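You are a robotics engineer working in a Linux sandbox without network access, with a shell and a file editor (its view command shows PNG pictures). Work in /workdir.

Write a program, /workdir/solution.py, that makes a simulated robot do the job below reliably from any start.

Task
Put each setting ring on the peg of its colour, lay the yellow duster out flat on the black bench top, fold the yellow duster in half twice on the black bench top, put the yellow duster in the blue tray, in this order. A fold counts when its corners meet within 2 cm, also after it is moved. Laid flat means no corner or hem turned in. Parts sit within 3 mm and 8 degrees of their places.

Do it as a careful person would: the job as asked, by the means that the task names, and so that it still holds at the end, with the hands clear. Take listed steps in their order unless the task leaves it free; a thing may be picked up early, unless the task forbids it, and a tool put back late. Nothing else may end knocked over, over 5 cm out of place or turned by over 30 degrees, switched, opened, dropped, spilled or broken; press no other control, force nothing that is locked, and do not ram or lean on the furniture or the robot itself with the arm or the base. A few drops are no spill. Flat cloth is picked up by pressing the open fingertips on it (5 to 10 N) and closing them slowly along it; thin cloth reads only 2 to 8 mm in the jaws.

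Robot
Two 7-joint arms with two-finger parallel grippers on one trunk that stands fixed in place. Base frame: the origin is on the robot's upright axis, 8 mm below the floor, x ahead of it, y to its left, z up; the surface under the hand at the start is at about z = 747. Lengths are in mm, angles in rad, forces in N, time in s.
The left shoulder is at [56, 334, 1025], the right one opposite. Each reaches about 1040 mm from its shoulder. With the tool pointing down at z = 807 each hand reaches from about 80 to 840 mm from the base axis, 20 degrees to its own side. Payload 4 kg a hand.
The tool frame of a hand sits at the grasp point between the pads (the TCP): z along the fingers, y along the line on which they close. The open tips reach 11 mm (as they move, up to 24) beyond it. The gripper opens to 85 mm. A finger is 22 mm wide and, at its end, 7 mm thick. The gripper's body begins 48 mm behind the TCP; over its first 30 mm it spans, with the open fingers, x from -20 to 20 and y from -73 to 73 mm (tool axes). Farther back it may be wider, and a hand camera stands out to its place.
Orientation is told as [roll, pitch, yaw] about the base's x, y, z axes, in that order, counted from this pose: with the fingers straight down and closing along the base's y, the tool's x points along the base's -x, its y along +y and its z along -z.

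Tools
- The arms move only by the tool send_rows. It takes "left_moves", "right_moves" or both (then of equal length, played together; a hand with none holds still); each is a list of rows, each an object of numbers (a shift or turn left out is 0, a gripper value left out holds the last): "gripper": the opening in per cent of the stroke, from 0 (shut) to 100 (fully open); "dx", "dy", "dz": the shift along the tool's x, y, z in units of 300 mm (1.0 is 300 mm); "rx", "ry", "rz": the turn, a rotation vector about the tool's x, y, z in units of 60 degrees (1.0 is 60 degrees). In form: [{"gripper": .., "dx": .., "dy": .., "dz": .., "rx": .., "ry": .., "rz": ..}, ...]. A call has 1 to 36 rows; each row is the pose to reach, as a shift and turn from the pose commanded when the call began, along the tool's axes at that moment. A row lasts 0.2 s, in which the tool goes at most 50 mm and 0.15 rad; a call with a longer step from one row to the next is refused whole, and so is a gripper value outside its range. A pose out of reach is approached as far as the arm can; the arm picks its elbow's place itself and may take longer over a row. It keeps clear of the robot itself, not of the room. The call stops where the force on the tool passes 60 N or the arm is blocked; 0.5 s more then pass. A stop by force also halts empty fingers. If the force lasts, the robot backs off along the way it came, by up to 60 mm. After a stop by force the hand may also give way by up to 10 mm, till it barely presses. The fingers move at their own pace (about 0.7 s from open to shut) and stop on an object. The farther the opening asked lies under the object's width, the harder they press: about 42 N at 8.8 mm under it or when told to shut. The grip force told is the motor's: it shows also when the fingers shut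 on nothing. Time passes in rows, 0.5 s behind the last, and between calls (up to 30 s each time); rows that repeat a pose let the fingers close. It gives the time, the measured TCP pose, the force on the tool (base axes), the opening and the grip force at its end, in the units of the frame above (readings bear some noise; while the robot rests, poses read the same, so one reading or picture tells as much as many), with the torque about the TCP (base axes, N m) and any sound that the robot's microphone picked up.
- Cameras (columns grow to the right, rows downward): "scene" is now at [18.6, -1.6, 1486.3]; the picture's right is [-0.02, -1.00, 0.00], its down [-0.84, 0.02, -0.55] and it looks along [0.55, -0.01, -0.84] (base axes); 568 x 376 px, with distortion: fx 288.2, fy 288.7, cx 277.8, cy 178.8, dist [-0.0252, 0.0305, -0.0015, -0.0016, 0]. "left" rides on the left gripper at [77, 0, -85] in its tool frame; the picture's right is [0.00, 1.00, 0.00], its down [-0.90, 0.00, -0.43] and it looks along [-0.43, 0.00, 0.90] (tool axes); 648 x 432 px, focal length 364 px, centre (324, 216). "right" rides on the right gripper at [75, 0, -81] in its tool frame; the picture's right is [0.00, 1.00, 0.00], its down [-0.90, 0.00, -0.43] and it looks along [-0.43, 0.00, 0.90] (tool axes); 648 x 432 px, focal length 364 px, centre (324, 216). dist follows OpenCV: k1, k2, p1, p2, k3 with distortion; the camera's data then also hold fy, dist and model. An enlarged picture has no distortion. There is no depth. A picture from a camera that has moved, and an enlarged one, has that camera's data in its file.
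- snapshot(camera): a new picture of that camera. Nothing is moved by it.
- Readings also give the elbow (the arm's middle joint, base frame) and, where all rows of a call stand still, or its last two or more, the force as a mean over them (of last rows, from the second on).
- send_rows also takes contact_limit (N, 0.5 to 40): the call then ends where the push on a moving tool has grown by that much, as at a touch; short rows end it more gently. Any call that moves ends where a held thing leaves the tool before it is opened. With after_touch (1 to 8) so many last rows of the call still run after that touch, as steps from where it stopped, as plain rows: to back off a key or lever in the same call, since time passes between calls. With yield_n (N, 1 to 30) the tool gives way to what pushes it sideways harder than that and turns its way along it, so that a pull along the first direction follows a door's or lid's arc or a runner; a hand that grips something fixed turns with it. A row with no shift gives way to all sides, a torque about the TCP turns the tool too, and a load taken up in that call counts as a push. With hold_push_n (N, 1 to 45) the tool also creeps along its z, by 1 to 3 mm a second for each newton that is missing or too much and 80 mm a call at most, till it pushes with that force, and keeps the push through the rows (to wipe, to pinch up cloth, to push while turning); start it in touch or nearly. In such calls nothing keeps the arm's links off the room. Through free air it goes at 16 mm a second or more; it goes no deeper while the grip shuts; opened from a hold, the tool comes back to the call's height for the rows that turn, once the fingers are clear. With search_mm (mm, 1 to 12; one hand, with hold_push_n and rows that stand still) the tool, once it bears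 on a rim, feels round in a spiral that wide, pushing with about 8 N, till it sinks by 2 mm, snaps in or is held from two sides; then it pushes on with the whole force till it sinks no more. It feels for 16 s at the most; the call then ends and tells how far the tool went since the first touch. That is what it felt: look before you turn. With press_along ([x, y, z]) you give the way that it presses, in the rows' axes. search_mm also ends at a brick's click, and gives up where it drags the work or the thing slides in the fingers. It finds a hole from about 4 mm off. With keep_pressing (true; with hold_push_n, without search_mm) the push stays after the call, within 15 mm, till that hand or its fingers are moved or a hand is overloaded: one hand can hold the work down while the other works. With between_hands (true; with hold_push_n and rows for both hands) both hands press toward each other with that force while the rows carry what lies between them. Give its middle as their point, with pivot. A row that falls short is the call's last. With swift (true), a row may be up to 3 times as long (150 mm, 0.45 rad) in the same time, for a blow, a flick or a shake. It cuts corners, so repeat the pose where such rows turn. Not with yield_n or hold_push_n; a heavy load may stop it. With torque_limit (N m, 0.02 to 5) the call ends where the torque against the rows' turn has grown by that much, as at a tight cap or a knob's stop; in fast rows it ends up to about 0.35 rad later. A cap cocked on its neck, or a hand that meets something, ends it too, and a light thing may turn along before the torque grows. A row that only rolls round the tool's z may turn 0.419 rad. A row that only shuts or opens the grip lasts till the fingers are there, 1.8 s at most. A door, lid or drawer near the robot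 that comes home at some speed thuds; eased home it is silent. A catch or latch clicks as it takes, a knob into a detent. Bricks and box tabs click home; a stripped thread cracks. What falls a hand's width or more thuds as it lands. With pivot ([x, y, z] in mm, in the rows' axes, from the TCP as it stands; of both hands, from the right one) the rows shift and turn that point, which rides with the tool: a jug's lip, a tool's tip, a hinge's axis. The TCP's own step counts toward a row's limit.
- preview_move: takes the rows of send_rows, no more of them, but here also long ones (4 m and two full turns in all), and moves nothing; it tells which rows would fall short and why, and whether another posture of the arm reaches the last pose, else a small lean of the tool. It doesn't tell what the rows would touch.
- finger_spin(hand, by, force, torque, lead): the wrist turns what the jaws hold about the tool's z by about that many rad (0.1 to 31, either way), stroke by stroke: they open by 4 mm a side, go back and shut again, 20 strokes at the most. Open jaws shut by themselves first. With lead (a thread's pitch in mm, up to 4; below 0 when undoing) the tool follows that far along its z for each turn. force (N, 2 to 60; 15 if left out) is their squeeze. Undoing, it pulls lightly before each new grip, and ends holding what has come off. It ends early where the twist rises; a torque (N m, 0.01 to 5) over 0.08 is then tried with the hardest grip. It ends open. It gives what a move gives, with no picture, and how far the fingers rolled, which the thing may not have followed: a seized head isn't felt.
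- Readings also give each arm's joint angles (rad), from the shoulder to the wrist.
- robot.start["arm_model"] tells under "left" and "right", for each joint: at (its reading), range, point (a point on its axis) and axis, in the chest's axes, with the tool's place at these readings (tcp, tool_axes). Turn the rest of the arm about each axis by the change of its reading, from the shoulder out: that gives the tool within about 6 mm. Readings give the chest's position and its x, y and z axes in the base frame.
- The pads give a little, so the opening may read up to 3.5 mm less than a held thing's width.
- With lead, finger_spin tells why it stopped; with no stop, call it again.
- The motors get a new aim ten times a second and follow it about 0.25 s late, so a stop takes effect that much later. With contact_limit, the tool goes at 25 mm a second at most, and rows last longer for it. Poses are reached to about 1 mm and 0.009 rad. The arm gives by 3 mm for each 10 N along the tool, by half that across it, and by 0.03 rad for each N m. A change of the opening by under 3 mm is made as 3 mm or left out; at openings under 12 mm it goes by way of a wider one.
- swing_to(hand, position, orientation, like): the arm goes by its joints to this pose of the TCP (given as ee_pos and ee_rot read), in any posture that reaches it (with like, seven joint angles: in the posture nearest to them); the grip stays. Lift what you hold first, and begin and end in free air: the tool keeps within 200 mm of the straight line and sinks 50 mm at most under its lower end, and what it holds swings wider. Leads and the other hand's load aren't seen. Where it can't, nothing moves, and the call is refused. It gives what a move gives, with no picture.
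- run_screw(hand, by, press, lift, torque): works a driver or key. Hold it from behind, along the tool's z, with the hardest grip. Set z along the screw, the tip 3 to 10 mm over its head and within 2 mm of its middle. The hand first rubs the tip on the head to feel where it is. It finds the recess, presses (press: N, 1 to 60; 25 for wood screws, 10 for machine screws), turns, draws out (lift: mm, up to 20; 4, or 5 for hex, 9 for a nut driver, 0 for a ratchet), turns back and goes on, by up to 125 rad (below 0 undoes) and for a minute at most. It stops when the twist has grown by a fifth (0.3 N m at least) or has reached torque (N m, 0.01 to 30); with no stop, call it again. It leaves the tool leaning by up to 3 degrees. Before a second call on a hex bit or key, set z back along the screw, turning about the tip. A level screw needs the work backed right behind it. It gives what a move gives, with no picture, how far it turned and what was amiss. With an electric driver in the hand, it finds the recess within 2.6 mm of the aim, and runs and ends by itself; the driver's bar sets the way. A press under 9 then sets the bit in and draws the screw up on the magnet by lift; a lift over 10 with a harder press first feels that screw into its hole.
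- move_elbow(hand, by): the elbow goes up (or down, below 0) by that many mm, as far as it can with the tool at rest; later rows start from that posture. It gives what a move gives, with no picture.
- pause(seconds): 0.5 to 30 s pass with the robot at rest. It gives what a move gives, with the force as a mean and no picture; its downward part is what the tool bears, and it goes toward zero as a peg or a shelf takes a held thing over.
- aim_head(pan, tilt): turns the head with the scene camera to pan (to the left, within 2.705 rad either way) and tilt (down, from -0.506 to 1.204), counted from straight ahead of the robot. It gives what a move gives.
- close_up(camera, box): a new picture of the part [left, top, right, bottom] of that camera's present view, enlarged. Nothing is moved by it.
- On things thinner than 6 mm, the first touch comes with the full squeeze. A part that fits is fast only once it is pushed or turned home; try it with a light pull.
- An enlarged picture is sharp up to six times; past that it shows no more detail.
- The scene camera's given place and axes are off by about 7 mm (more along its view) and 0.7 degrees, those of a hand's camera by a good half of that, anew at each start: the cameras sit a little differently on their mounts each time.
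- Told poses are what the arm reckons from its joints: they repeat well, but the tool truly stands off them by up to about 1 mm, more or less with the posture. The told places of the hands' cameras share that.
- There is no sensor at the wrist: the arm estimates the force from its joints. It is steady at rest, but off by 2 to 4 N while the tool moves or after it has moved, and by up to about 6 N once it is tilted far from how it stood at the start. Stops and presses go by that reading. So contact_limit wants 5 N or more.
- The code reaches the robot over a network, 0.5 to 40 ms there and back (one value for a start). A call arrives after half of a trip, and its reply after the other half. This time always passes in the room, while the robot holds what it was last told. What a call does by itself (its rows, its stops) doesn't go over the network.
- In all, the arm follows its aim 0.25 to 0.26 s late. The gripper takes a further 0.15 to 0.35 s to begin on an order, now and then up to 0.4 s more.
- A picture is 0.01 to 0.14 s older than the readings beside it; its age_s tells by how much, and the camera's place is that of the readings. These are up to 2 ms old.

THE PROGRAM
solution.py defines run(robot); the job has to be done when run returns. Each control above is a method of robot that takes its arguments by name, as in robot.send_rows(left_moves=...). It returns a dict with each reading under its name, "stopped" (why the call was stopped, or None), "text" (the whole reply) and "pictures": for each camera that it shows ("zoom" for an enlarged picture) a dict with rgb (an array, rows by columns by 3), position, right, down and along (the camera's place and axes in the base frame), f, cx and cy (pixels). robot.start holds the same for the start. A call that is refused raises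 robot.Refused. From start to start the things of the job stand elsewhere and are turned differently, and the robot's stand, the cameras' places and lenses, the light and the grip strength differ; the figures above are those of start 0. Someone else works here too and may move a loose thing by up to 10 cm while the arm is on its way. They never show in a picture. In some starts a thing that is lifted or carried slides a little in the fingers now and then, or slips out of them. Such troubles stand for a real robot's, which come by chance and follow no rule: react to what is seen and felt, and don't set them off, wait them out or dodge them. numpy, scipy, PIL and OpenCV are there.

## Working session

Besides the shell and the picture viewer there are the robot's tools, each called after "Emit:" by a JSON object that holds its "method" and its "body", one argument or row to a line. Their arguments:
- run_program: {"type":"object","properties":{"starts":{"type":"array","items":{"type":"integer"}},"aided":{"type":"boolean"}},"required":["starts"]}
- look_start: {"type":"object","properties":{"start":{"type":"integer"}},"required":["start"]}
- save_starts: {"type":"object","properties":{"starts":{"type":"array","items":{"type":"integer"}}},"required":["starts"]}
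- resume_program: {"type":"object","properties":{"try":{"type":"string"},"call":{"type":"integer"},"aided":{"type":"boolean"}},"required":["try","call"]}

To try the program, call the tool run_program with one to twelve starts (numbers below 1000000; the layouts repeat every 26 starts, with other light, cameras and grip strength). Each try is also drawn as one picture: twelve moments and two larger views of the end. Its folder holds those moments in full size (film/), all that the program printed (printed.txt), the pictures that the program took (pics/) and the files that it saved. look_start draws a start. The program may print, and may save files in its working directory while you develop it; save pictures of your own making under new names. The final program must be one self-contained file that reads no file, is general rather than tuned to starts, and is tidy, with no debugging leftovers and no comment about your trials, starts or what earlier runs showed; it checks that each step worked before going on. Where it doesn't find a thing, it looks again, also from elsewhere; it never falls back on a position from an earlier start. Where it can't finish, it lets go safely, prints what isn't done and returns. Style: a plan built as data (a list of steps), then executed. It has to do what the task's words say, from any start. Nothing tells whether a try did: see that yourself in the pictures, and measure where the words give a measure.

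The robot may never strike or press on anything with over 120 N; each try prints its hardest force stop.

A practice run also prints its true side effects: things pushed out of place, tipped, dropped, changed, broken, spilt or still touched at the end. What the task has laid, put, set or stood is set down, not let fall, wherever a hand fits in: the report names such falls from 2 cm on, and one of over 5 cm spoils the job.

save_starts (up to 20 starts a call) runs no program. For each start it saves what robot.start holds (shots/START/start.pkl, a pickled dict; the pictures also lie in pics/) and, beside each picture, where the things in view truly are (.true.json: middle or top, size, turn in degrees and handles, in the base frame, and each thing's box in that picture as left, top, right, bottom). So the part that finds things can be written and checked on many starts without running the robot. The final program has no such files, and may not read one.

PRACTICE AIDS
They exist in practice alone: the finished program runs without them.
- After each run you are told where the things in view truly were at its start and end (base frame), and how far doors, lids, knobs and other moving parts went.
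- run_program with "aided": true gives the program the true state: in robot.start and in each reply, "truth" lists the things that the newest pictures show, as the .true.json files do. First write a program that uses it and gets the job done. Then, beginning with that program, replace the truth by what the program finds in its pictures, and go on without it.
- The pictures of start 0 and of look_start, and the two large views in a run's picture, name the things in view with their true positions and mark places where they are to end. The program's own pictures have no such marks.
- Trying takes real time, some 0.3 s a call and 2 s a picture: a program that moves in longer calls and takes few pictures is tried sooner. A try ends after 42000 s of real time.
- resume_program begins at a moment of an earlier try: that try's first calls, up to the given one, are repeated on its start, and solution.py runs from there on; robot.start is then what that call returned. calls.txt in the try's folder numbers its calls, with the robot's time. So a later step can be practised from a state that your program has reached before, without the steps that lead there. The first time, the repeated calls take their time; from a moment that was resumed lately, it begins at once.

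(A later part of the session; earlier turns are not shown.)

```bash
cd /workdir && cat src/30_views.py src/40_finding.py
```

```text
# ---------------------------------------------------------------------------------------------
# Pictures
# ---------------------------------------------------------------------------------------------

class View:
    """A white-balanced picture and where it was taken from. `error` is the camera's
    misplacement (a shift and a turn) in the axes `mount` of what carries it."""

    def __init__(self, picture, mount, error):
        self.told_place = np.array(picture["position"], float)
        self.told_axes = np.column_stack([picture[k] for k in ("right", "down", "along")])
        self.mount, self.error = mount, error
        self.lens = np.array([[picture["f"], 0, picture["cx"] - 0.5],
                              [0, picture.get("fy", picture["f"]), picture["cy"] - 0.5],
                              [0, 0, 1]])
        rgb = np.ascontiguousarray(picture["rgb"])
        if "dist" in picture:
            rgb = cv2.undistort(rgb, self.lens, np.array(picture["dist"], float))
        cast = self.colour_cast(rgb)
        self.rgb = np.float32(np.minimum(rgb / cast, 255 / cast.max()))

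    def colour_cast(self, rgb):
        """The tint that the colourless bench top has in this picture."""
        rows, columns = np.mgrid[:rgb.shape[0]:3, :rgb.shape[1]:3]
        rays = np.dstack([columns, rows, np.ones_like(rows)]) @ np.linalg.inv(self.lens).T @ self.axes.T
        xy = self.place[:2] + rays[..., :2] * (USUAL_BENCH_HEIGHT - self.place[2]) / np.minimum(rays[..., 2:], -0.01)
        samples = cv2.blur(np.float32(rgb), (3, 3))[::3, ::3][(np.abs(xy - (660, -50)) < (340, 450)).all(axis=2)]
        grey = samples[samples.min(axis=1) > 0.7 * samples.max(axis=1) + 3]
        return np.median(grey / grey.mean(axis=1, keepdims=True), axis=0) if len(grey) > 200 else np.ones(3)

    @property
    def place(self):
        return self.told_place + self.mount @ self.error[:3]

    @property
    def axes(self):
        return Rotation.from_rotvec(self.mount @ self.error[3:]).as_matrix() @ self.told_axes

    def pixels(self, xy, z):
        xy = np.asarray(xy, float)
        points = np.concatenate([xy, np.full((*xy.shape[:-1], 1), z)], axis=-1)
        seen = (points - self.place) @ self.axes @ self.lens.T
        return seen[..., :2] / np.maximum(seen[..., 2:], 1.0)

    def ground(self, pixel, z):
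        ray = self.axes @ np.linalg.solve(self.lens, [pixel[0], pixel[1], 1.0])
        return (self.place + ray * (z - self.place[2]) / ray[2])[:2]

    def lifted(self, xy, z, other_z):
        """Where a thing taken to be at xy, z is if its height is other_z."""
        return self.ground(self.pixels(xy, z), other_z)


def has_hue(hue, colour):
    return np.abs((hue - HUES[colour][0] + 180) % 360 - 180) < HUES[colour][1]


class Plan:
    """A view redrawn as a map of the level z: columns run along x, rows along y."""

    def __init__(self, view, middle, half, z, scale=1.0):
        self.view, self.z, self.scale = view, z, scale
        self.origin = np.asarray(middle, float)[:2] - half
        steps = np.arange(int(2 * half * scale) + 1) / scale
        self.grid = np.stack(np.meshgrid(steps, steps), axis=-1) + self.origin
        at = view.pixels(self.grid, z).astype(np.float32)
        self.seen = ((at > 1) & (at < np.array(view.rgb.shape[1::-1]) - 2)).all(axis=2)
        self.rgb = cv2.remap(view.rgb, at, None, cv2.INTER_LINEAR, None, cv2.BORDER_REPLICATE)
        smooth = cv2.GaussianBlur(self.rgb, (0, 0), 0.8)
        self.hue, self.saturation, self.value = cv2.split(cv2.cvtColor(smooth, cv2.COLOR_RGB2HSV))

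    def cells(self, xy):
        return (np.asarray(xy, float) - self.origin) * self.scale

    def coloured(self, colour):
        vivid = (self.saturation > HUES[colour][2]) & (self.value > 22)
        return has_hue(self.hue, colour) & vivid & self.seen

    def disc(self, across):
        size = 2 * int(across * self.scale / 2) + 1
        return cv2.getStructuringElement(cv2.MORPH_ELLIPSE, (size, size))

    def shaped(self, mask, operation, across):
        return cv2.morphologyEx(mask.astype(np.uint8), operation, self.disc(across)) > 0

    def inside(self, polygon):
        mask = np.zeros(self.seen.shape, np.uint8)
        return cv2.fillPoly(mask, [np.round(self.cells(polygon)).astype(np.int32)], 1) > 0

    def area(self, mask):
        return mask.sum() / self.scale ** 2

    def patches(self, mask, least):
        """The connected parts of a mask that cover `least` mm² or more, the largest first."""
        count, labels, stats, _ = cv2.connectedComponentsWithStats(mask.astype(np.uint8))
        areas = stats[:, cv2.CC_STAT_AREA] / self.scale ** 2
        return [labels == i for i in np.argsort(-areas) if i and areas[i] >= least]

    def sample(self, image, xy):
        at = self.cells(xy).astype(np.float32)
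        return cv2.remap(image, at, None, cv2.INTER_LINEAR, None, cv2.BORDER_REPLICATE)


class Eyes:
    """Takes pictures, and learns how each camera truly sits."""

    def __init__(self, robot, arms):
        self.robot, self.arms = robot, arms
        self.errors = {camera: np.zeros(6) for camera in ("scene", *HANDS)}
        self.last = {}
        for camera, picture in robot.start["pictures"].items():
            self.keep(camera, picture)

    def mount(self, camera):
        if camera == "scene":
            return np.zeros(3), np.eye(3)
        return self.arms.position(camera), self.arms.axes(camera)

    def keep(self, camera, picture):
        origin, mount = self.mount(camera)
        self.last[camera] = origin, View(picture, mount, self.errors[camera])
        return self.last[camera][1]

    def whole(self, camera):
        return self.keep(camera, self.robot.snapshot(camera=camera)["pictures"][camera])

    def close(self, camera, xy, z, half):
        """An enlarged view of everything within `half` mm of a point."""
        (origin, mount), (then, view) = self.mount(camera), self.last[camera]
        rim = np.array([[*p, z] for p in circle(xy, half)])
        rim = then + (rim - origin) @ mount @ view.mount.T
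        at = np.array([view.pixels(p[:2], p[2]) for p in rim])
        full = np.array(view.rgb.shape[1::-1])
        size = full * np.clip((np.ptp(at, axis=0) / full).max(), 1 / 6, 1)
        first = np.clip((at.min(axis=0) + at.max(axis=0) - size) / 2, 0, full - size)
        box = [int(round(v)) for v in (*first, *(first + size))]
        picture = self.robot.close_up(camera=camera, box=box)["pictures"]["zoom"]
        return View(picture, mount, self.errors[camera])

    def seat(self, hand):
        """A hand camera's place and its line of sight, in the tool's axes."""
        origin, view = self.last[hand]
        return view.mount.T @ (view.place - origin), view.mount.T @ view.axes[:, 2]

    def calibrate(self, camera, misfit, unknowns=()):
        """Sets the camera's error, and returns the unknowns, that make misfit(unknowns) least."""
        error = self.errors[camera]
        usual = np.repeat([7.0, 0.012] if camera == "scene" else [4.0, 0.007], 3)

        def residuals(guess):
            error[:] = guess[:6] * usual
            return np.r_[guess[:6], np.ravel(misfit(guess[6:])) / 0.5]

        best = least_squares(residuals, np.r_[error / usual, unknowns], loss="soft_l1").x
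        residuals(best)
        return best[6:]


# ---------------------------------------------------------------------------------------------
# Finding things in pictures
# ---------------------------------------------------------------------------------------------

Round = namedtuple("Round", "xy radius support")
Ring = namedtuple("Ring", "xy radius bore colour")


def rim_near(plan, xy, radius, slack):
    """The circle along the sharpest edge within `slack` mm of the given one; its support is the
    share of the way round on which that edge was found."""
    ways = toward(np.linspace(0, 2 * np.pi, 120, endpoint=False)).T
    for reach in (slack, min(slack, 1.0)):
        radii = np.arange(max(radius - reach - 0.5, 0), radius + reach + 0.5, 0.05)
        strip = plan.sample(plan.rgb, xy + ways[:, None] * radii[:, None])
        steep = np.linalg.norm(ndimage.gaussian_filter1d(strip, 5, axis=1, order=1), axis=2)
        edge = xy + ways * radii[steep.argmax(axis=1), None]
        fit = least_squares(lambda c: np.linalg.norm(edge - c[:2], axis=1) - c[2],
                            [*xy, np.median(np.linalg.norm(edge - xy, axis=1))],
                            loss="cauchy", f_scale=0.25)
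        xy, radius = fit.x[:2], fit.x[2]
    return Round(xy, radius, float(np.mean(np.abs(fit.fun) < 0.5)))


def as_round(plan, patch):
    return plan.grid[patch].mean(axis=0), np.sqrt(plan.area(patch) / np.pi)


def pale(plan, share=0.0):
    """What is colourless, clearly brighter than the bench about it, and has at least that share
    of the greatest brightness near it."""
    dim = cv2.GaussianBlur(plan.rgb.min(axis=2), (0, 0), 0.8)
    bench = ndimage.grey_opening(dim, size=int(48 * plan.scale))
    least = np.maximum(np.minimum(1.3 * bench + 8, bench + 50),
                       share * ndimage.maximum_filter(dim, size=int(24 * plan.scale)))
    return (dim > least) & (plan.saturation < 0.2) & plan.seen


def peg_discs(plan):
    """The coloured discs round the pegs' feet, by colour."""
    wood, discs = plan.coloured("warm"), {}
    for colour in ("red", "green", "blue", "white"):
        mask = pale(plan) & (plan.saturation < 0.13) if colour == "white" else plan.coloured(colour)
        mask = plan.shaped(ndimage.binary_fill_holes(mask), cv2.MORPH_OPEN, 7)
        for patch in plan.patches(mask, 400):
            xy, radius = as_round(plan, plan.inside(hull_of(plan.grid[patch])))
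            border = np.abs(np.linalg.norm(plan.grid - xy, axis=2) - radius - 4) < 2
            if radius < 32 and wood[border].mean() > 0.5 and plan.seen[border].all():
                rim = rim_near(plan, xy, radius, 3.0)
                if rim.support > 0.6 and all(dist(xy, d.xy) > 30 for d in discs.values()):
                    discs[colour] = rim
    return discs


def band_colour(plan, xy, radius):
    """The colour on the side of a ring that faces the camera; None if it does not show."""
    facing = heading(plan.view.place[:2] - xy)
    side = np.array([[plan.view.lifted(xy + radius * toward(facing + a), plan.z - below, plan.z)
                      for a in np.linspace(-0.7, 0.7, 15)] for below in (5, 7, 9)])
    if np.linalg.norm(side[1] - xy, axis=1).max() < radius + 1.5:
        return None
    typical = np.median(plan.sample(plan.rgb, side), axis=(0, 1), keepdims=True)
    hue, saturation, _ = cv2.cvtColor(typical, cv2.COLOR_RGB2HSV)[0, 0]
    if saturation < 0.14:
        return "white"
    return next((c for c in COLOURS if c in HUES and has_hue(hue, c)), None)


def loose_rings(plan):
    """The rings that lie on the bench: pale, round and with a dark bore."""
    rings, patches = [], []
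    for share in (0.0, 0.75):
        whole = ndimage.binary_fill_holes(pale(plan, share))
        patches += plan.patches(plan.shaped(whole, cv2.MORPH_OPEN, 14), 350)
    for patch in patches:
        middle, size = as_round(plan, patch)
        if size > 27 or any(dist(middle, ring.xy) < 15 for ring in rings):
            continue
        dark = patch & (plan.value < 0.72 * np.median(plan.value[patch]))
        holes = [as_round(plan, hole) for hole in
                 plan.patches(plan.shaped(dark, cv2.MORPH_OPEN, 3), 12)]
        holes = [(xy, bore) for xy, bore in holes if dist(xy, middle) < 7 and bore < 0.5 * size]
        if not holes:
            continue
        xy, bore = holes[0]
        outline = patch & ~ndimage.binary_erosion(patch)
        rough = np.percentile(np.linalg.norm(plan.grid[outline] - xy, axis=1), 25)
        rim = rim_near(plan, xy, rough, 1.5)
        if rim.support > 0.55 and dist(rim.xy, xy) < 1.5:
            rings.append(Ring(rim.xy, rim.radius, bore, band_colour(plan, rim.xy, rim.radius)))
    return rings


def front_edge(plan):
    """A point on the bench's front edge and the way from there onto the bench. The top's front
    face shows as a thin dark line."""
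    ys = np.arange(-330.0, 331.0, 10.0)
    xs = np.arange(150.0, 420.0)
    found = []
    for slope in np.arange(-0.3, 0.3, 0.004):
        lines = np.stack([xs[:, None] + slope * ys, np.tile(ys, (len(xs), 1))], axis=-1)
        shade = np.log(plan.sample(plan.value, lines) + 5)
        dip = np.median(np.minimum(shade[:-20], shade[20:]) - shade[10:-10], axis=1)
        found.append((dip.max(), xs[10 + dip.argmax()], slope))
    _, x, slope = max(found)
    return np.array([x + 5, 0.0]), unit([1.0, -slope])


def side_edge(plan, front, side):
    """A point on the bench's left (1) or right (-1) edge, beyond which all is brighter, and the
    way from there onto the bench."""
    point, inward = front
    outward, reach = side * left_of(inward), np.arange(250.0, 800.0, 4.0)
    lines = point + reach[:, None, None] * outward + np.arange(30.0, 750.0, 10.0)[:, None] * inward
    shade = np.percentile(plan.sample(plan.rgb[..., 1], lines), 45, axis=1)
    beyond = np.r_[shade[:-1] > 1.6 * np.median(shade[:40]), True]
    return point + (reach[beyond.argmax()] - 25) * outward, -outward


def tops_of(plan, colour, height, least):
    """The corners of the tops of boxes of that colour and height, from a map of their level."""
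    whole = ndimage.binary_fill_holes(plan.shaped(plan.coloured(colour), cv2.MORPH_CLOSE, 9))
    eye = plan.view.place
    foot = eye[:2] + (plan.grid - eye[:2]) * (1 - height / (eye[2] - plan.z + height))
    return [box_round(plan.grid[patch & (plan.sample(np.float32(patch), foot) > 0.5)])
            for patch in plan.patches(plan.shaped(whole, cv2.MORPH_OPEN, 9), least)]
```

```bash
cd /workdir && cat src/50_bench.py src/60_rings.py
```

```text
# ---------------------------------------------------------------------------------------------
# The workplace
# ---------------------------------------------------------------------------------------------

REST = {"left": pose((330, 400), 1030, np.pi), "right": pose((330, -400), 1030, np.pi)}
REST_JOINTS = {"left": [-0.25, 0.15, 0, 1.9, 0, 1.1, 0], "right": [0.25, 0.15, 0, 1.9, 0, 1.1, 0]}
DISTRICTS = [(x, y) for y in (340, 0, -340) for x in (740, 440)]
CLEAR_HEIGHT = 115.0


class Bench:
    """The robot at its bench, and what it has found out so far."""

    def __init__(self, robot):
        self.arms = Arms(robot)
        self.eyes = Eyes(robot, self.arms)
        self.z = USUAL_BENCH_HEIGHT
        self.overview = None
        self.front = None
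        self.edges = []
        self.outlines = {}
        self.pegs = {}
        self.rings = {}
        self.radii = {}
        self.seated = set()
        self.landmarks = []
        self.ring_hand = None
        self.head = None
        self.duster_side = None
        self.crease = None
        self.put_back = None

    def level(self, height):
        """The TCP's z at which the shut fingertips are that high over the bench."""
        return self.z + TIP + height

    def others(self, *names):
        return [outline for name, outline in self.outlines.items() if name not in names]

    def onto_bench(self, points):
        """How far the nearest of the points lies behind the front edge."""
        point, inward = self.front
        return float(((np.reshape(points, (-1, 2)) - point) @ inward).min())

    def room(self, *ignored):
        """A function that tells how far points are from things and from the bench's edges."""
        free = np.ones((300, 300), np.uint8)
        for outline in self.others(*ignored):
            cv2.fillPoly(free, [np.int32(np.round(outline / 5 + [0, 150]))], 0)
        far = 5 * np.float32(ndimage.distance_transform_edt(free) - ndimage.distance_transform_edt(1 - free))

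        def room_at(points, edges=True):
            room = cv2.remap(far, np.float32(points / 5 + [0, 150]), None, cv2.INTER_LINEAR, None, cv2.BORDER_REPLICATE)
            inside = np.min([(points - point) @ inward for point, inward in self.edges], axis=0)
            return np.minimum(room, 18 + 0.6 * inside) if edges else room

        return room_at

    def aim(self, pan, tilt):
        if self.head != (pan, tilt):
            self.arms.call("aim_head", pan=pan, tilt=tilt)
            self.head = pan, tilt

    def go(self, targets, height=CLEAR_HEIGHT, **options):
        """Takes hands to poses by way of a height that clears what stands on the bench."""
        def raised(p):
            return shifted(p, dz=max(0.0, self.level(height) - p[2]))

        self.arms.follow({h: [raised(self.arms.pose(h)), raised(p), p]
                          for h, p in targets.items()}, **options)

    def rest(self):
        """Takes both hands out of the way, with the elbows up and the wrists unwound."""
        away = {h: REST[h] for h in HANDS if dist(self.arms.position(h), REST[h][:3]) > 20}
        if away:
            self.go(away)
        for hand in HANDS:
            if np.abs(np.array(self.arms.state[hand + "_joint angles"])[[2, 4, 6]]).max() > 0.9:
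                self.unwind(hand)

    def unwind(self, hand):
        self.arms.call("swing_to", hand=hand, position=REST[hand][:3].tolist(),
                       orientation=[0, 0, float(np.pi)], like=REST_JOINTS[hand])

    def look_down(self, hand, xy, distance, spin=0.0):
        """Points a hand's camera at a place, from as nearly the wanted side as the arm can."""
        seat, sight = self.eyes.seat(hand)
        choices = []
        for lean, turn in itertools.product(np.arange(-0.3, 0.8, 0.15), (0, -0.5, 0.5, -1.2, 1.2, 2.4)):
            p = pose(xy, self.z, easy_yaw(hand, xy) + spin + turn,
                     lean * unit(SHOULDER[hand] - xy))
            p[:3] -= axes_of(p) @ (seat + distance * sight)
            p[2] = max(p[2], self.level(CLEAR_HEIGHT - 15))
            choices.append((min(ease(hand, p), self.arms.wall_room(p), 45) - 8 * abs(lean - 0.2) - 8 * abs(turn), p))
        self.go({hand: max(choices, key=lambda c: c[0])[1]})
        return self.eyes.whole(hand)

    def search(self, near=None):
        """Pictures of the bench, part by part: by the head first, then by the hands."""
        districts = sorted(map(np.array, DISTRICTS), key=lambda d: 0 if near is None else dist(d, near))
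        self.rest()
        for xy in districts:
            yield self.eyes.close("scene", xy, self.z, 240), xy
        for xy in districts:
            yield self.look_down(nearer_hand(xy), xy, 420), xy
            self.rest()

    def note_pegs(self, pegs):
        self.pegs = pegs
        ends = [pegs[COLOURS[0]], pegs[COLOURS[-1]]]
        along = unit(ends[1].xy - ends[0].xy)
        half = max(peg.radius for peg in pegs.values()) + 9
        self.outlines["stand"] = hull_of([end.xy + s * (end.radius + 6) * along + t * half * left_of(along)
                                          for end, s in zip(ends, (-1, 1)) for t in (-1, 1)])


def get_ready(bench):
    for hand in HANDS:
        bench.unwind(hand)
    bench.aim(*HEAD_AIM)
    bench.overview = bench.eyes.whole("scene")
    calibrate_head(bench)


def feel_bench(bench):
    """Measures the bench's height by touching it, with each hand, where it is bare."""
    plan = Plan(bench.eyes.whole("scene"), (550, 0), 450, bench.z, 0.5)
    shade = plan.value / np.median(plan.value)
    bare = (plan.saturation < 0.3) & (shade < 1.5) & (shade > 0.6)
    room = ndimage.distance_transform_edt(bare).astype(np.float32) / plan.scale
    arms, heights = bench.arms, []
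    for hand in HANDS:
        side = np.sign(SHOULDER[hand][1])
        spots = np.array([[(x, side * y) for x in range(400, 600, 25) for y in range(0, 350, 25)
                           if bench.onto_bench((x, y)) > 80]], float)
        xy = spots[0, plan.sample(room, spots).argmax()]
        over = pose(xy, bench.level(35), easy_yaw(hand, xy))
        bench.go({hand: over}, opening=0)
        if not arms.move(hand, shifted(over, dz=-80), step=4, contact_limit=6):
            raise Setback("the bench was not felt")
        arms.grip([hand], *[0] * 5, hold_push_n=6)
        heights.append(arms.position(hand)[2] - TIP)
        bench.rest()
    bench.z = np.mean(heights) if np.ptp(heights) < 3 else min(heights)


def find_stand(bench):
    """Finds the pegs and measures them from several sides, which calibrates the hand's camera."""
    z = bench.z + BLOCK_HEIGHT
    for view, xy in bench.search():
        discs = peg_discs(Plan(view, xy, 300, z))
        if len(discs) >= 2:
            break
    else:
        raise Setback("the peg stand was not found")
    middle = np.mean([disc.xy for disc in discs.values()], axis=0)
    bench.rest()
    from_head = Plan(bench.eyes.close("scene", middle, z, 170), middle, 190, z, 2)
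    hand = bench.ring_hand = nearer_hand(middle)
    out, sightings, radii = unit(middle - SHOULDER[hand]), [], {}
    for spin, ahead, aside, distance in ((0, 0, 0, 290), (1.5, -50, 0, 240), (0, -20, 60, 240),
                                         (0, -20, -60, 240), (-1.5, -50, 0, 240)):
        view = bench.look_down(hand, middle + ahead * out + aside * left_of(out), distance, spin)
        discs = peg_discs(Plan(view, middle, 180, z, 2))
        sightings += [(view, COLOURS.index(c), view.pixels(d.xy, z)) for c, d in discs.items()]
        radii.update({c: d.radius for c, d in discs.items()})
        if len(discs) == len(COLOURS):
            middle = np.mean([disc.xy for disc in discs.values()], axis=0)

    def misfit(pegs):
        return [view.ground(pixel, z) - pegs[2 * i:2 * i + 2] for view, i, pixel in sightings]

    if len(radii) < len(COLOURS) or len(sightings) < 12:
        raise Setback("the pegs were not seen well enough")
    pegs = bench.eyes.calibrate(hand, misfit, np.tile(middle, len(COLOURS)))
    if np.percentile(np.abs(misfit(pegs)), 90) > 1.5:
        raise Setback("the pictures of the pegs disagree")
    bench.note_pegs({c: Round(pegs[2 * i:2 * i + 2], radii[c], 1.0) for i, c in enumerate(COLOURS)})
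    bench.landmarks = [(from_head.view, from_head.view.pixels(d.xy, z), bench.pegs[c].xy, z)
                       for c, d in peg_discs(from_head).items()]
    calibrate_head(bench)


def follow_stand(bench):
    """Looks down on the stand, and moves the pegs' places along with it if it has been moved."""
    hand, z = bench.ring_hand, bench.z + BLOCK_HEIGHT
    bench.arms.grip([hand], STROKE)
    for distance in (290, 450, 290):
        old = box_round(bench.outlines["stand"])
        middle, sides = old.mean(axis=0), length_and_width(old)
        view = bench.look_down(hand, middle + 25 * unit(SHOULDER[hand] - middle), distance)
        for new in tops_of(Plan(view, middle, 260, z), "warm", BLOCK_HEIGHT, 4000):
            DBG('stand', np.linalg.norm(length_and_width(new), axis=1), np.linalg.norm(sides, axis=1), new.mean(axis=0) - middle)
            if dist(*np.linalg.norm([sides, length_and_width(new)], axis=2)) > 20:
                continue
            turn = wrap(2 * (heading(length_and_width(new)[0]) - heading(sides[0]))) / 2
            if dist(new.mean(axis=0), middle) < 5 and abs(turn) < 0.05:
                return view
            axes = np.array([toward(turn), left_of(toward(turn))])
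            bench.note_pegs({colour: peg._replace(xy=new.mean(axis=0) + (peg.xy - middle) @ axes)
                             for colour, peg in bench.pegs.items()})
    return view


def calibrate_head(bench):
    """Fits the head's camera to the things that the hand's camera has measured as well."""
    def misfit(_):
        return [view.ground(pixel, z) - xy for view, pixel, xy, z in bench.landmarks]

    if bench.landmarks:
        bench.eyes.calibrate("scene", misfit)
    plan = Plan(bench.overview, (500, 0), 850, bench.z, 0.6)
    bench.front = front_edge(plan)
    bench.edges = [bench.front, side_edge(plan, bench.front, 1), side_edge(plan, bench.front, -1)]
    point, inward = bench.edges[-1]
    bench.arms.wall = point - 30 * inward, inward


def find_tray(bench):
    z = bench.z + TRAY_HEIGHT
    for view, xy in bench.search(near=np.mean(bench.outlines.get("tray", [(600, -400)]), axis=0)):
        trays = tops_of(Plan(view, xy, 400, z, 0.6), "blue", TRAY_HEIGHT, 15000)
        for _ in range(2 if trays else 0):
            middle = trays[0].mean(axis=0)
            hand = nearer_hand(middle)
            bench.arms.grip([hand], 0)
            view = bench.look_down(hand, middle + 45 * unit(SHOULDER[hand] - middle), 480)
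            trays = tops_of(Plan(view, middle, 320, z), "blue", TRAY_HEIGHT, 15000)
            if not trays:
                break
            if dist(trays[0].mean(axis=0), middle) < 35:
                bench.outlines["tray"] = trays[0]
                return
    raise Setback("the blue tray was not found")


# ---------------------------------------------------------------------------------------------
# The setting rings
# ---------------------------------------------------------------------------------------------

Hold = namedtuple("Hold", "lean take_yaw put_yaw")
CARRY_HEIGHT = STAND_HEIGHT + 10


def rings_in(bench, view, xy, half, scale):
    rings = loose_rings(Plan(view, xy, half, bench.z + RING_HEIGHT, scale))
    return [ring for ring in rings if gap([bench.outlines["stand"]], ring.xy) > 5]


def find_rings(bench, colours=COLOURS):
    """Looks over the bench till the loose rings of these colours are found."""
    missing = set(colours)
    for view, xy in bench.search():
        for ring in rings_in(bench, view, xy, 270, 1.6):
            if ring.colour in missing:
                bench.rings[ring.colour] = ring, view, view.pixels(ring.xy, bench.z + RING_HEIGHT)
                bench.outlines[ring.colour] = circle(ring.xy, ring.radius)
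                bench.radii[ring.colour] = ring.radius
                missing.discard(ring.colour)
        if not missing:
            return
    raise Setback(f"no loose {' or '.join(sorted(missing))} ring was found")


def ring_pose(xy, foot, yaw, lean):
    """The pose in which the pads are round a ring that stands at xy on the level `foot`."""
    return tip_pose(xy - 5 * np.sin(lean) * toward(yaw), foot + 1.5 + 11 * np.sin(lean), yaw,
                    lean * toward(yaw))


def choose_hold(hand, radius, take, put):
    """How to hold a ring so that the arm reaches, and the fingers have room, where it is taken and
    where it is put; each of these is a place, its level and the outlines in the way there."""
    def best_yaw(lean, xy, foot, obstacles):
        def merit(yaw):
            fingers = [xy + side * (radius + out) * left_of(toward(yaw))
                       for side in (-1, 1) for out in (12, 32)]
            p = ring_pose(xy, foot, yaw, lean)
            reach = min(ease(hand, p), ease(hand, shifted(p, dz=CLEAR_HEIGHT)))
            return (min(reach, 45) + 5 * min(reach, 10) + 3 * min(gap(obstacles, fingers), 25)
                    - 2 * abs(yaw - easy_yaw(hand, xy)))

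        return max((merit(yaw), yaw) for yaw in easy_yaw(hand, xy) + np.linspace(-2.7, 2.7, 55))

    holds = []
    for lean in np.arange(0, 0.8, 0.1):
        (taking, take_yaw), (putting, put_yaw) = best_yaw(lean, *take), best_yaw(lean, *put)
        holds.append((taking + putting - 25 * lean, Hold(lean, take_yaw, put_yaw)))
    return max(holds)[1]


def hover_over_ring(bench, colour):
    """Brings the open fingers over the ring, following it if it has been moved."""
    hand, top = bench.ring_hand, bench.z + RING_HEIGHT
    ring, first_view, pixel = bench.rings.pop(colour)
    del bench.outlines[colour]
    peg = (bench.pegs[colour].xy, bench.z + BLOCK_HEIGHT,
           [circle(p.xy, p.radius - 4) for c, p in bench.pegs.items() if c != colour])
    high = True
    for _ in range(8):
        if high:
            hold = choose_hold(hand, ring.radius, (ring.xy, bench.z, bench.others()), peg)
        over = ring_pose(ring.xy, bench.z + (95 if high else 30), hold.take_yaw, hold.lean)
        direct = dist(bench.arms.position(hand)[:2], over[:2]) < 20
        bench.go({hand: over}, 0 if direct else CLEAR_HEIGHT, opening=2 * ring.radius + 16)
        view = bench.eyes.whole(hand)
        near = rings_in(bench, view, ring.xy, 150, 2.5)
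        rim = rim_near(Plan(view, ring.xy, 40, top, 4), ring.xy, ring.radius, 3.0)
        same = [r for r in near if r.colour == colour or dist(r.xy, ring.xy) < 15]
        same = [r for r in same + [rim] * (rim.support > 0.6) if abs(r.radius - ring.radius) < 1]
        for other in near:
            if other.colour in bench.rings:
                bench.outlines[other.colour] = circle(other.xy, other.radius)
        if not same:
            raise Setback(f"the {colour} ring is no longer where it was seen")
        still, ring = dist(same[0].xy, ring.xy) < (15 if high else 5), same[0]
        if still and not high:
            if dist(first_view.ground(pixel, top), ring.xy) < 12 and first_view.error is bench.overview.error:
                bench.landmarks.append((first_view, pixel, ring.xy, top))
            bench.radii[colour] = ring.radius
            return ring, hold
        high = not still
    raise Setback(f"the {colour} ring does not stay in one place")


def route(bench, start, goal):
    """A corner by way of which a low load passes as little over other things as it can, and the
    height at which to carry it."""
    steps, shares = np.arange(-240, 241, 20), np.linspace(0, 1, 30)[:, None]
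    corners = ((start + goal) / 2 + grid_of(steps, steps))[:, None]
    legs, room, cost = [end + shares * (corners - end) for end in (start, goal)], bench.room(), 0
    for leg in legs:
        heap = np.array([gap([bench.outlines["duster"]], line[::3]) for line in leg])
        toll = np.clip(35 - room(leg), 0, None).mean(axis=1) / 4
        cost += np.linalg.norm(leg[:, -1] - leg[:, 0], axis=1) * (1 + toll) + 5 * np.clip(70 - heap, 0, 70)
    best = cost.argmin()
    low = gap([bench.outlines["duster"]], [leg[best, 5:] for leg in legs]) > 25
    return corners[best, 0], CARRY_HEIGHT if low else CLEAR_HEIGHT


def carry_ring(bench, goal):
    here = bench.arms.pose(bench.ring_hand)
    start, end = tip_of(here)[:2], tip_of(goal)[:2]
    corner, height = route(bench, start, end)
    between = here + (goal - here) * dist(start, corner) / (dist(start, corner) + dist(corner, end) + 1)
    way = [here, shifted(between, corner - tip_of(between)[:2]), goal]
    raised = [shifted(p, dz=max(0, bench.z + height - tip_of(p)[2])) for p in way]
    bench.arms.move(bench.ring_hand, *raised, goal, step=30)


def free_place(bench, near):
    """A bare place on the bench, close to the given one and in easy reach of the hand."""
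    steps = np.arange(-250, 251, 10)
    places = near + grid_of(steps, steps)
    reach = np.linalg.norm(places - SHOULDER[bench.ring_hand], axis=1)
    merit = (10 * np.minimum(bench.room()(places[None])[0], 70) - np.linalg.norm(places - near, axis=1)
             - 3 * np.abs(reach - np.clip(reach, 300, 620)))
    return places[merit.argmax()]


def set_ring_down(bench):
    """Stands the ring that the hand holds, if it still does, on a bare place of the bench."""
    arms, hand = bench.arms, bench.ring_hand
    if arms.holds(hand):
        here = arms.pose(hand)
        xy = free_place(bench, tip_of(here)[:2])
        over = within_reach(hand, xy, bench.z + CARRY_HEIGHT, here[3], here[4:])[1]
        carry_ring(bench, over)
        arms.move(hand, shifted(over, dz=-CARRY_HEIGHT), step=4, contact_limit=7)
        arms.grip([hand], arms.width(hand) + 20)
    bench.put_back = None


def line_up(bench, colour, ring, hold, offset):
    """Sees the held ring and its peg in one picture, and returns the pose that seats the ring.
    `offset` is where the ring's top was when it was gripped, in the tool's axes."""
    arms, hand, foot = bench.arms, bench.ring_hand, bench.z + BLOCK_HEIGHT
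    peg = bench.pegs[colour]
    beside = peg.xy + 22 * toward(hold.put_yaw)
    carry_ring(bench, ring_pose(beside, bench.z + CARRY_HEIGHT, hold.put_yaw, hold.lean))
    view = bench.eyes.whole(hand)
    top = arms.position(hand) + arms.axes(hand) @ offset
    held = rim_near(Plan(view, top, 40, top[2], 5), top[:2], ring.radius, 3.0)
    plan = Plan(view, peg.xy, 45, foot, 4)
    disc = peg_discs(plan).get(colour) or rim_near(plan, peg.xy, peg.radius, 3.0)
    DBG('held', held.xy - top[:2], held.radius - ring.radius, held.support, 'disc', disc.xy - peg.xy, disc.radius - peg.radius, disc.support)
    if held.support < 0.5 or dist(held.xy, top[:2]) > 1.2 or abs(held.radius - ring.radius) > 1.2:
        raise Setback(f"the {colour} ring has shifted in the fingers")
    if disc.support < 0.5 or dist(disc.xy, peg.xy) > 12:
        raise Setback("the peg stand is no longer where it was seen")
    bench.note_pegs({c: p._replace(xy=p.xy + disc.xy - peg.xy) for c, p in bench.pegs.items()})
    return shifted(arms.pose(hand), disc.xy - held.xy, foot + RING_HEIGHT - top[2])


def slide_on(bench, seated):
    """Lowers the held ring over the peg till it stands on the block."""
    arms, hand = bench.arms, bench.ring_hand
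    above = shifted(seated, dz=CARRY_HEIGHT - BLOCK_HEIGHT)
    arms.move(hand, above, step=12)
    arms.settle({hand: above})
    arms.move(hand, shifted(seated, dz=0.5), step=2.5, contact_limit=7)
    DBG('slide', arms.position(hand) - seated[:3], arms.force(hand))
    short = arms.position(hand)[2] - seated[2]
    if short > 2:
        search = {"search_mm": 4} if short > 14 else {}
        arms.call("send_rows", **{hand + "_moves": [{}] * 5}, hold_push_n=8, **search)
        DBG('search', arms.position(hand) - seated[:3], arms.force(hand))
    if arms.position(hand)[2] > seated[2] + 12:
        arms.move(hand, above)
        raise Setback("the ring did not go down the peg")


def is_shaded(bench, view, peg):
    """Whether the pale part round a peg is uneven, as a ring is and a bare white disc is not."""
    plan = Plan(view, peg.xy, 30, bench.z + BLOCK_HEIGHT, 4)
    pin = hull_of([*circle(peg.xy, 5), *circle(view.lifted(peg.xy, bench.z + STAND_HEIGHT, plan.z), 5)])
    disc = plan.inside(circle(peg.xy, peg.radius)) & ~plan.inside(pin)
    light = (plan.saturation < 0.2) & (plan.value > 0.5 * plan.value[disc].max())
    shades = plan.value[disc & plan.shaped(light, cv2.MORPH_ERODE, 4)]
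    return len(shades) > 50 and np.percentile(shades, 10) < 0.9 * np.percentile(shades, 90)


def sits_on_peg(bench, view, colour):
    peg, radius = bench.pegs[colour], bench.radii[colour]
    plan = Plan(view, peg.xy, 40, bench.z + BLOCK_HEIGHT + RING_HEIGHT, 4)
    least = 0.45 if colour == "white" and is_shaded(bench, view, peg) else 0.72
    rims = (rim_near(plan, xy, radius, 2.5) for xy in (peg.xy, *circle(peg.xy, 4)[::2]))
    return any(rim.support > least and dist(rim.xy, peg.xy) < 7 and abs(rim.radius - radius) < 1.2 for rim in rims)


def look_at_peg(bench, colour):
    """Whether the ring is on its peg, as seen from up to three sides."""
    return any(sits_on_peg(bench, bench.look_down(bench.ring_hand, bench.pegs[colour].xy, 200, spin), colour)
               for spin in (0.0, 1.5, -1.5))


def stray_in(bench, plan, colour):
    """The middle and the outline of something that is pale or of the ring's colour, has about
    its size and is no known thing; None if there is no such thing."""
    radius, known = bench.radii[colour], np.zeros(plan.seen.shape, bool)
    odd = pale(plan) if colour == "white" else pale(plan) | plan.coloured(colour)
    for c in {colour, "white", *bench.seated}:
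        peg = bench.pegs[c]
        levels = [(peg.radius + 2, BLOCK_HEIGHT), (8, STAND_HEIGHT)]
        levels += [(bench.radii[c] + 3, BLOCK_HEIGHT + RING_HEIGHT)] * (c in bench.seated)
        known |= plan.inside(hull_of([plan.view.lifted(xy, bench.z + height, plan.z)
                                      for size, height in levels for xy in circle(peg.xy, size)]))
    known |= bench.room("stand")(plan.grid) < 12
    for patch in plan.patches(plan.shaped(plan.shaped(odd & ~known, cv2.MORPH_CLOSE, 4), cv2.MORPH_OPEN, 7), 180):
        box = box_round(plan.grid[patch])
        if 1.4 * radius < np.linalg.norm(length_and_width(box)[0]) < 2 * radius + 14:
            votes = np.float32(plan.inside(hull_of(plan.grid[patch]))) * 2 - ~known
            fit = cv2.filter2D(votes, -1, np.float32(plan.disc(2 * radius)))
            return plan.grid[fit >= fit.max() - 4 * radius * plan.scale ** 2].mean(axis=0), box
    return None


def rescue_ring(bench, colour, xy):
    """Stands a ring that lies on the stand, leans on it or lies on its side back on the bench."""
    arms, hand, radius = bench.arms, bench.ring_hand, bench.radii[colour]
    arms.grip([hand], STROKE)
    for _ in range(2):
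        stray = stray_in(bench, Plan(bench.look_down(hand, xy, 220), xy, 50, bench.z + 24, 3), colour)
        if stray is None:
            return False
        xy, box = stray
    length, width = length_and_width(box)
    DBG('stray', xy, np.linalg.norm([length, width], axis=1), gap([bench.outlines["stand"]], xy))
    if gap([bench.outlines["stand"]], xy) > radius + 15:
        if np.linalg.norm(width) > 0.8 * np.linalg.norm(length):
            return False
        way = max(unit(width), -unit(width), key=lambda way: gap(bench.others(), xy + 30 * way))
        yaw = wound(hand, xy, heading(length))
        start, end = (within_reach(hand, xy + reach * way, bench.z + 2 * radius - 5, yaw, np.zeros(2))[1]
                      for reach in (-28, 10))
        bench.go({hand: start}, opening=0)
        arms.move(hand, end, step=5, contact_limit=10)
        return True
    foot = bench.z + BLOCK_HEIGHT * (gap([bench.outlines["stand"]], xy) < 0)
    pegs = [circle(peg.xy, bench.radii[c] if c in bench.seated else 5) for c, peg in bench.pegs.items()]
    spot = (xy, foot, pegs if foot > bench.z else bench.others())
    hold = choose_hold(hand, radius, spot, spot)
    round_it = ring_pose(xy, foot, hold.take_yaw, hold.lean)
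    bench.go({hand: shifted(round_it, dz=45)}, opening=2 * radius + 16)
    arms.move(hand, round_it, step=4, contact_limit=6)
    arms.rise([hand], 1.5)
    bench.put_back = partial(set_ring_down, bench)
    arms.grip([hand], 2 * radius + 3, 4, 4)
    arms.rise([hand], STAND_HEIGHT, step=10)
    set_ring_down(bench)
    return True


def regain_ring(bench, colour):
    """Finds a ring that has been lost sight of: on its peg, or else ready to be taken again."""
    bench.seated.discard(colour)
    view = follow_stand(bench)
    middle = bench.outlines["stand"].mean(axis=0)
    stray = stray_in(bench, Plan(view, middle, 150, bench.z + 24, 2), colour)
    if sits_on_peg(bench, view, colour) and look_at_peg(bench, colour):
        return bench.seated.add(colour)
    if stray and gap([bench.outlines["stand"]], stray[0]) < bench.radii[colour]:
        rescue_ring(bench, colour, stray[0])
    with contextlib.suppress(Setback):
        return find_rings(bench, [colour])
    if look_at_peg(bench, colour):
        return bench.seated.add(colour)
    for view, xy in bench.search(near=middle):
        stray = stray_in(bench, Plan(view, xy, 200, bench.z + RING_HEIGHT, 1.6), colour)
        if stray and rescue_ring(bench, colour, stray[0]):
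            break
        bench.rest()
    return find_rings(bench, [colour])


def put_ring(bench, colour):
    if colour not in bench.rings:
        regain_ring(bench, colour)
    if colour in bench.seated:
        return
    arms, hand, top = bench.arms, bench.ring_hand, bench.z + RING_HEIGHT
    ring, hold = hover_over_ring(bench, colour)
    DBG(colour, ring, hold)
    round_it = ring_pose(ring.xy, bench.z, hold.take_yaw, hold.lean)
    arms.move(hand, shifted(round_it, dz=20), round_it, step=5, contact_limit=8)
    if arms.position(hand)[2] > round_it[2] + 3:
        raise Setback(f"the fingers met something beside the {colour} ring")
    bench.put_back = partial(set_ring_down, bench)
    arms.grip([hand], 2 * ring.radius + 3, 2 * ring.radius - 10, 2 * ring.radius - 10)
    held = rim_near(Plan(bench.eyes.whole(hand), ring.xy, 40, top, 5), ring.xy, ring.radius, 3.0)
    DBG('width', arms.width(hand), held.xy - ring.xy, held.radius - ring.radius, held.support)
    if abs(arms.width(hand) + 1.5 - 2 * ring.radius) > 4 or held.support < 0.5:
        raise Setback(f"the {colour} ring is not in the fingers")
    offset = arms.axes(hand).T @ ([*held.xy, top] - arms.position(hand))
    slide_on(bench, line_up(bench, colour, held, hold, offset))
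    arms.grip([hand], 2 * ring.radius + 10)
    bench.put_back = None
    arms.rise([hand], 45, step=20)
    if not sits_on_peg(bench, bench.eyes.whole(hand), colour):
        raise Setback(f"the {colour} ring is not seen on its peg")
    bench.seated.add(colour)


def check_rings(bench):
    """Makes sure that every ring is still on its peg, and puts back any that is not."""
    bench.rest()
    view = follow_stand(bench)
    for colour in COLOURS:
        if not (sits_on_peg(bench, view, colour) or look_at_peg(bench, colour)):
            put_ring(bench, colour)
    bench.rest()
```

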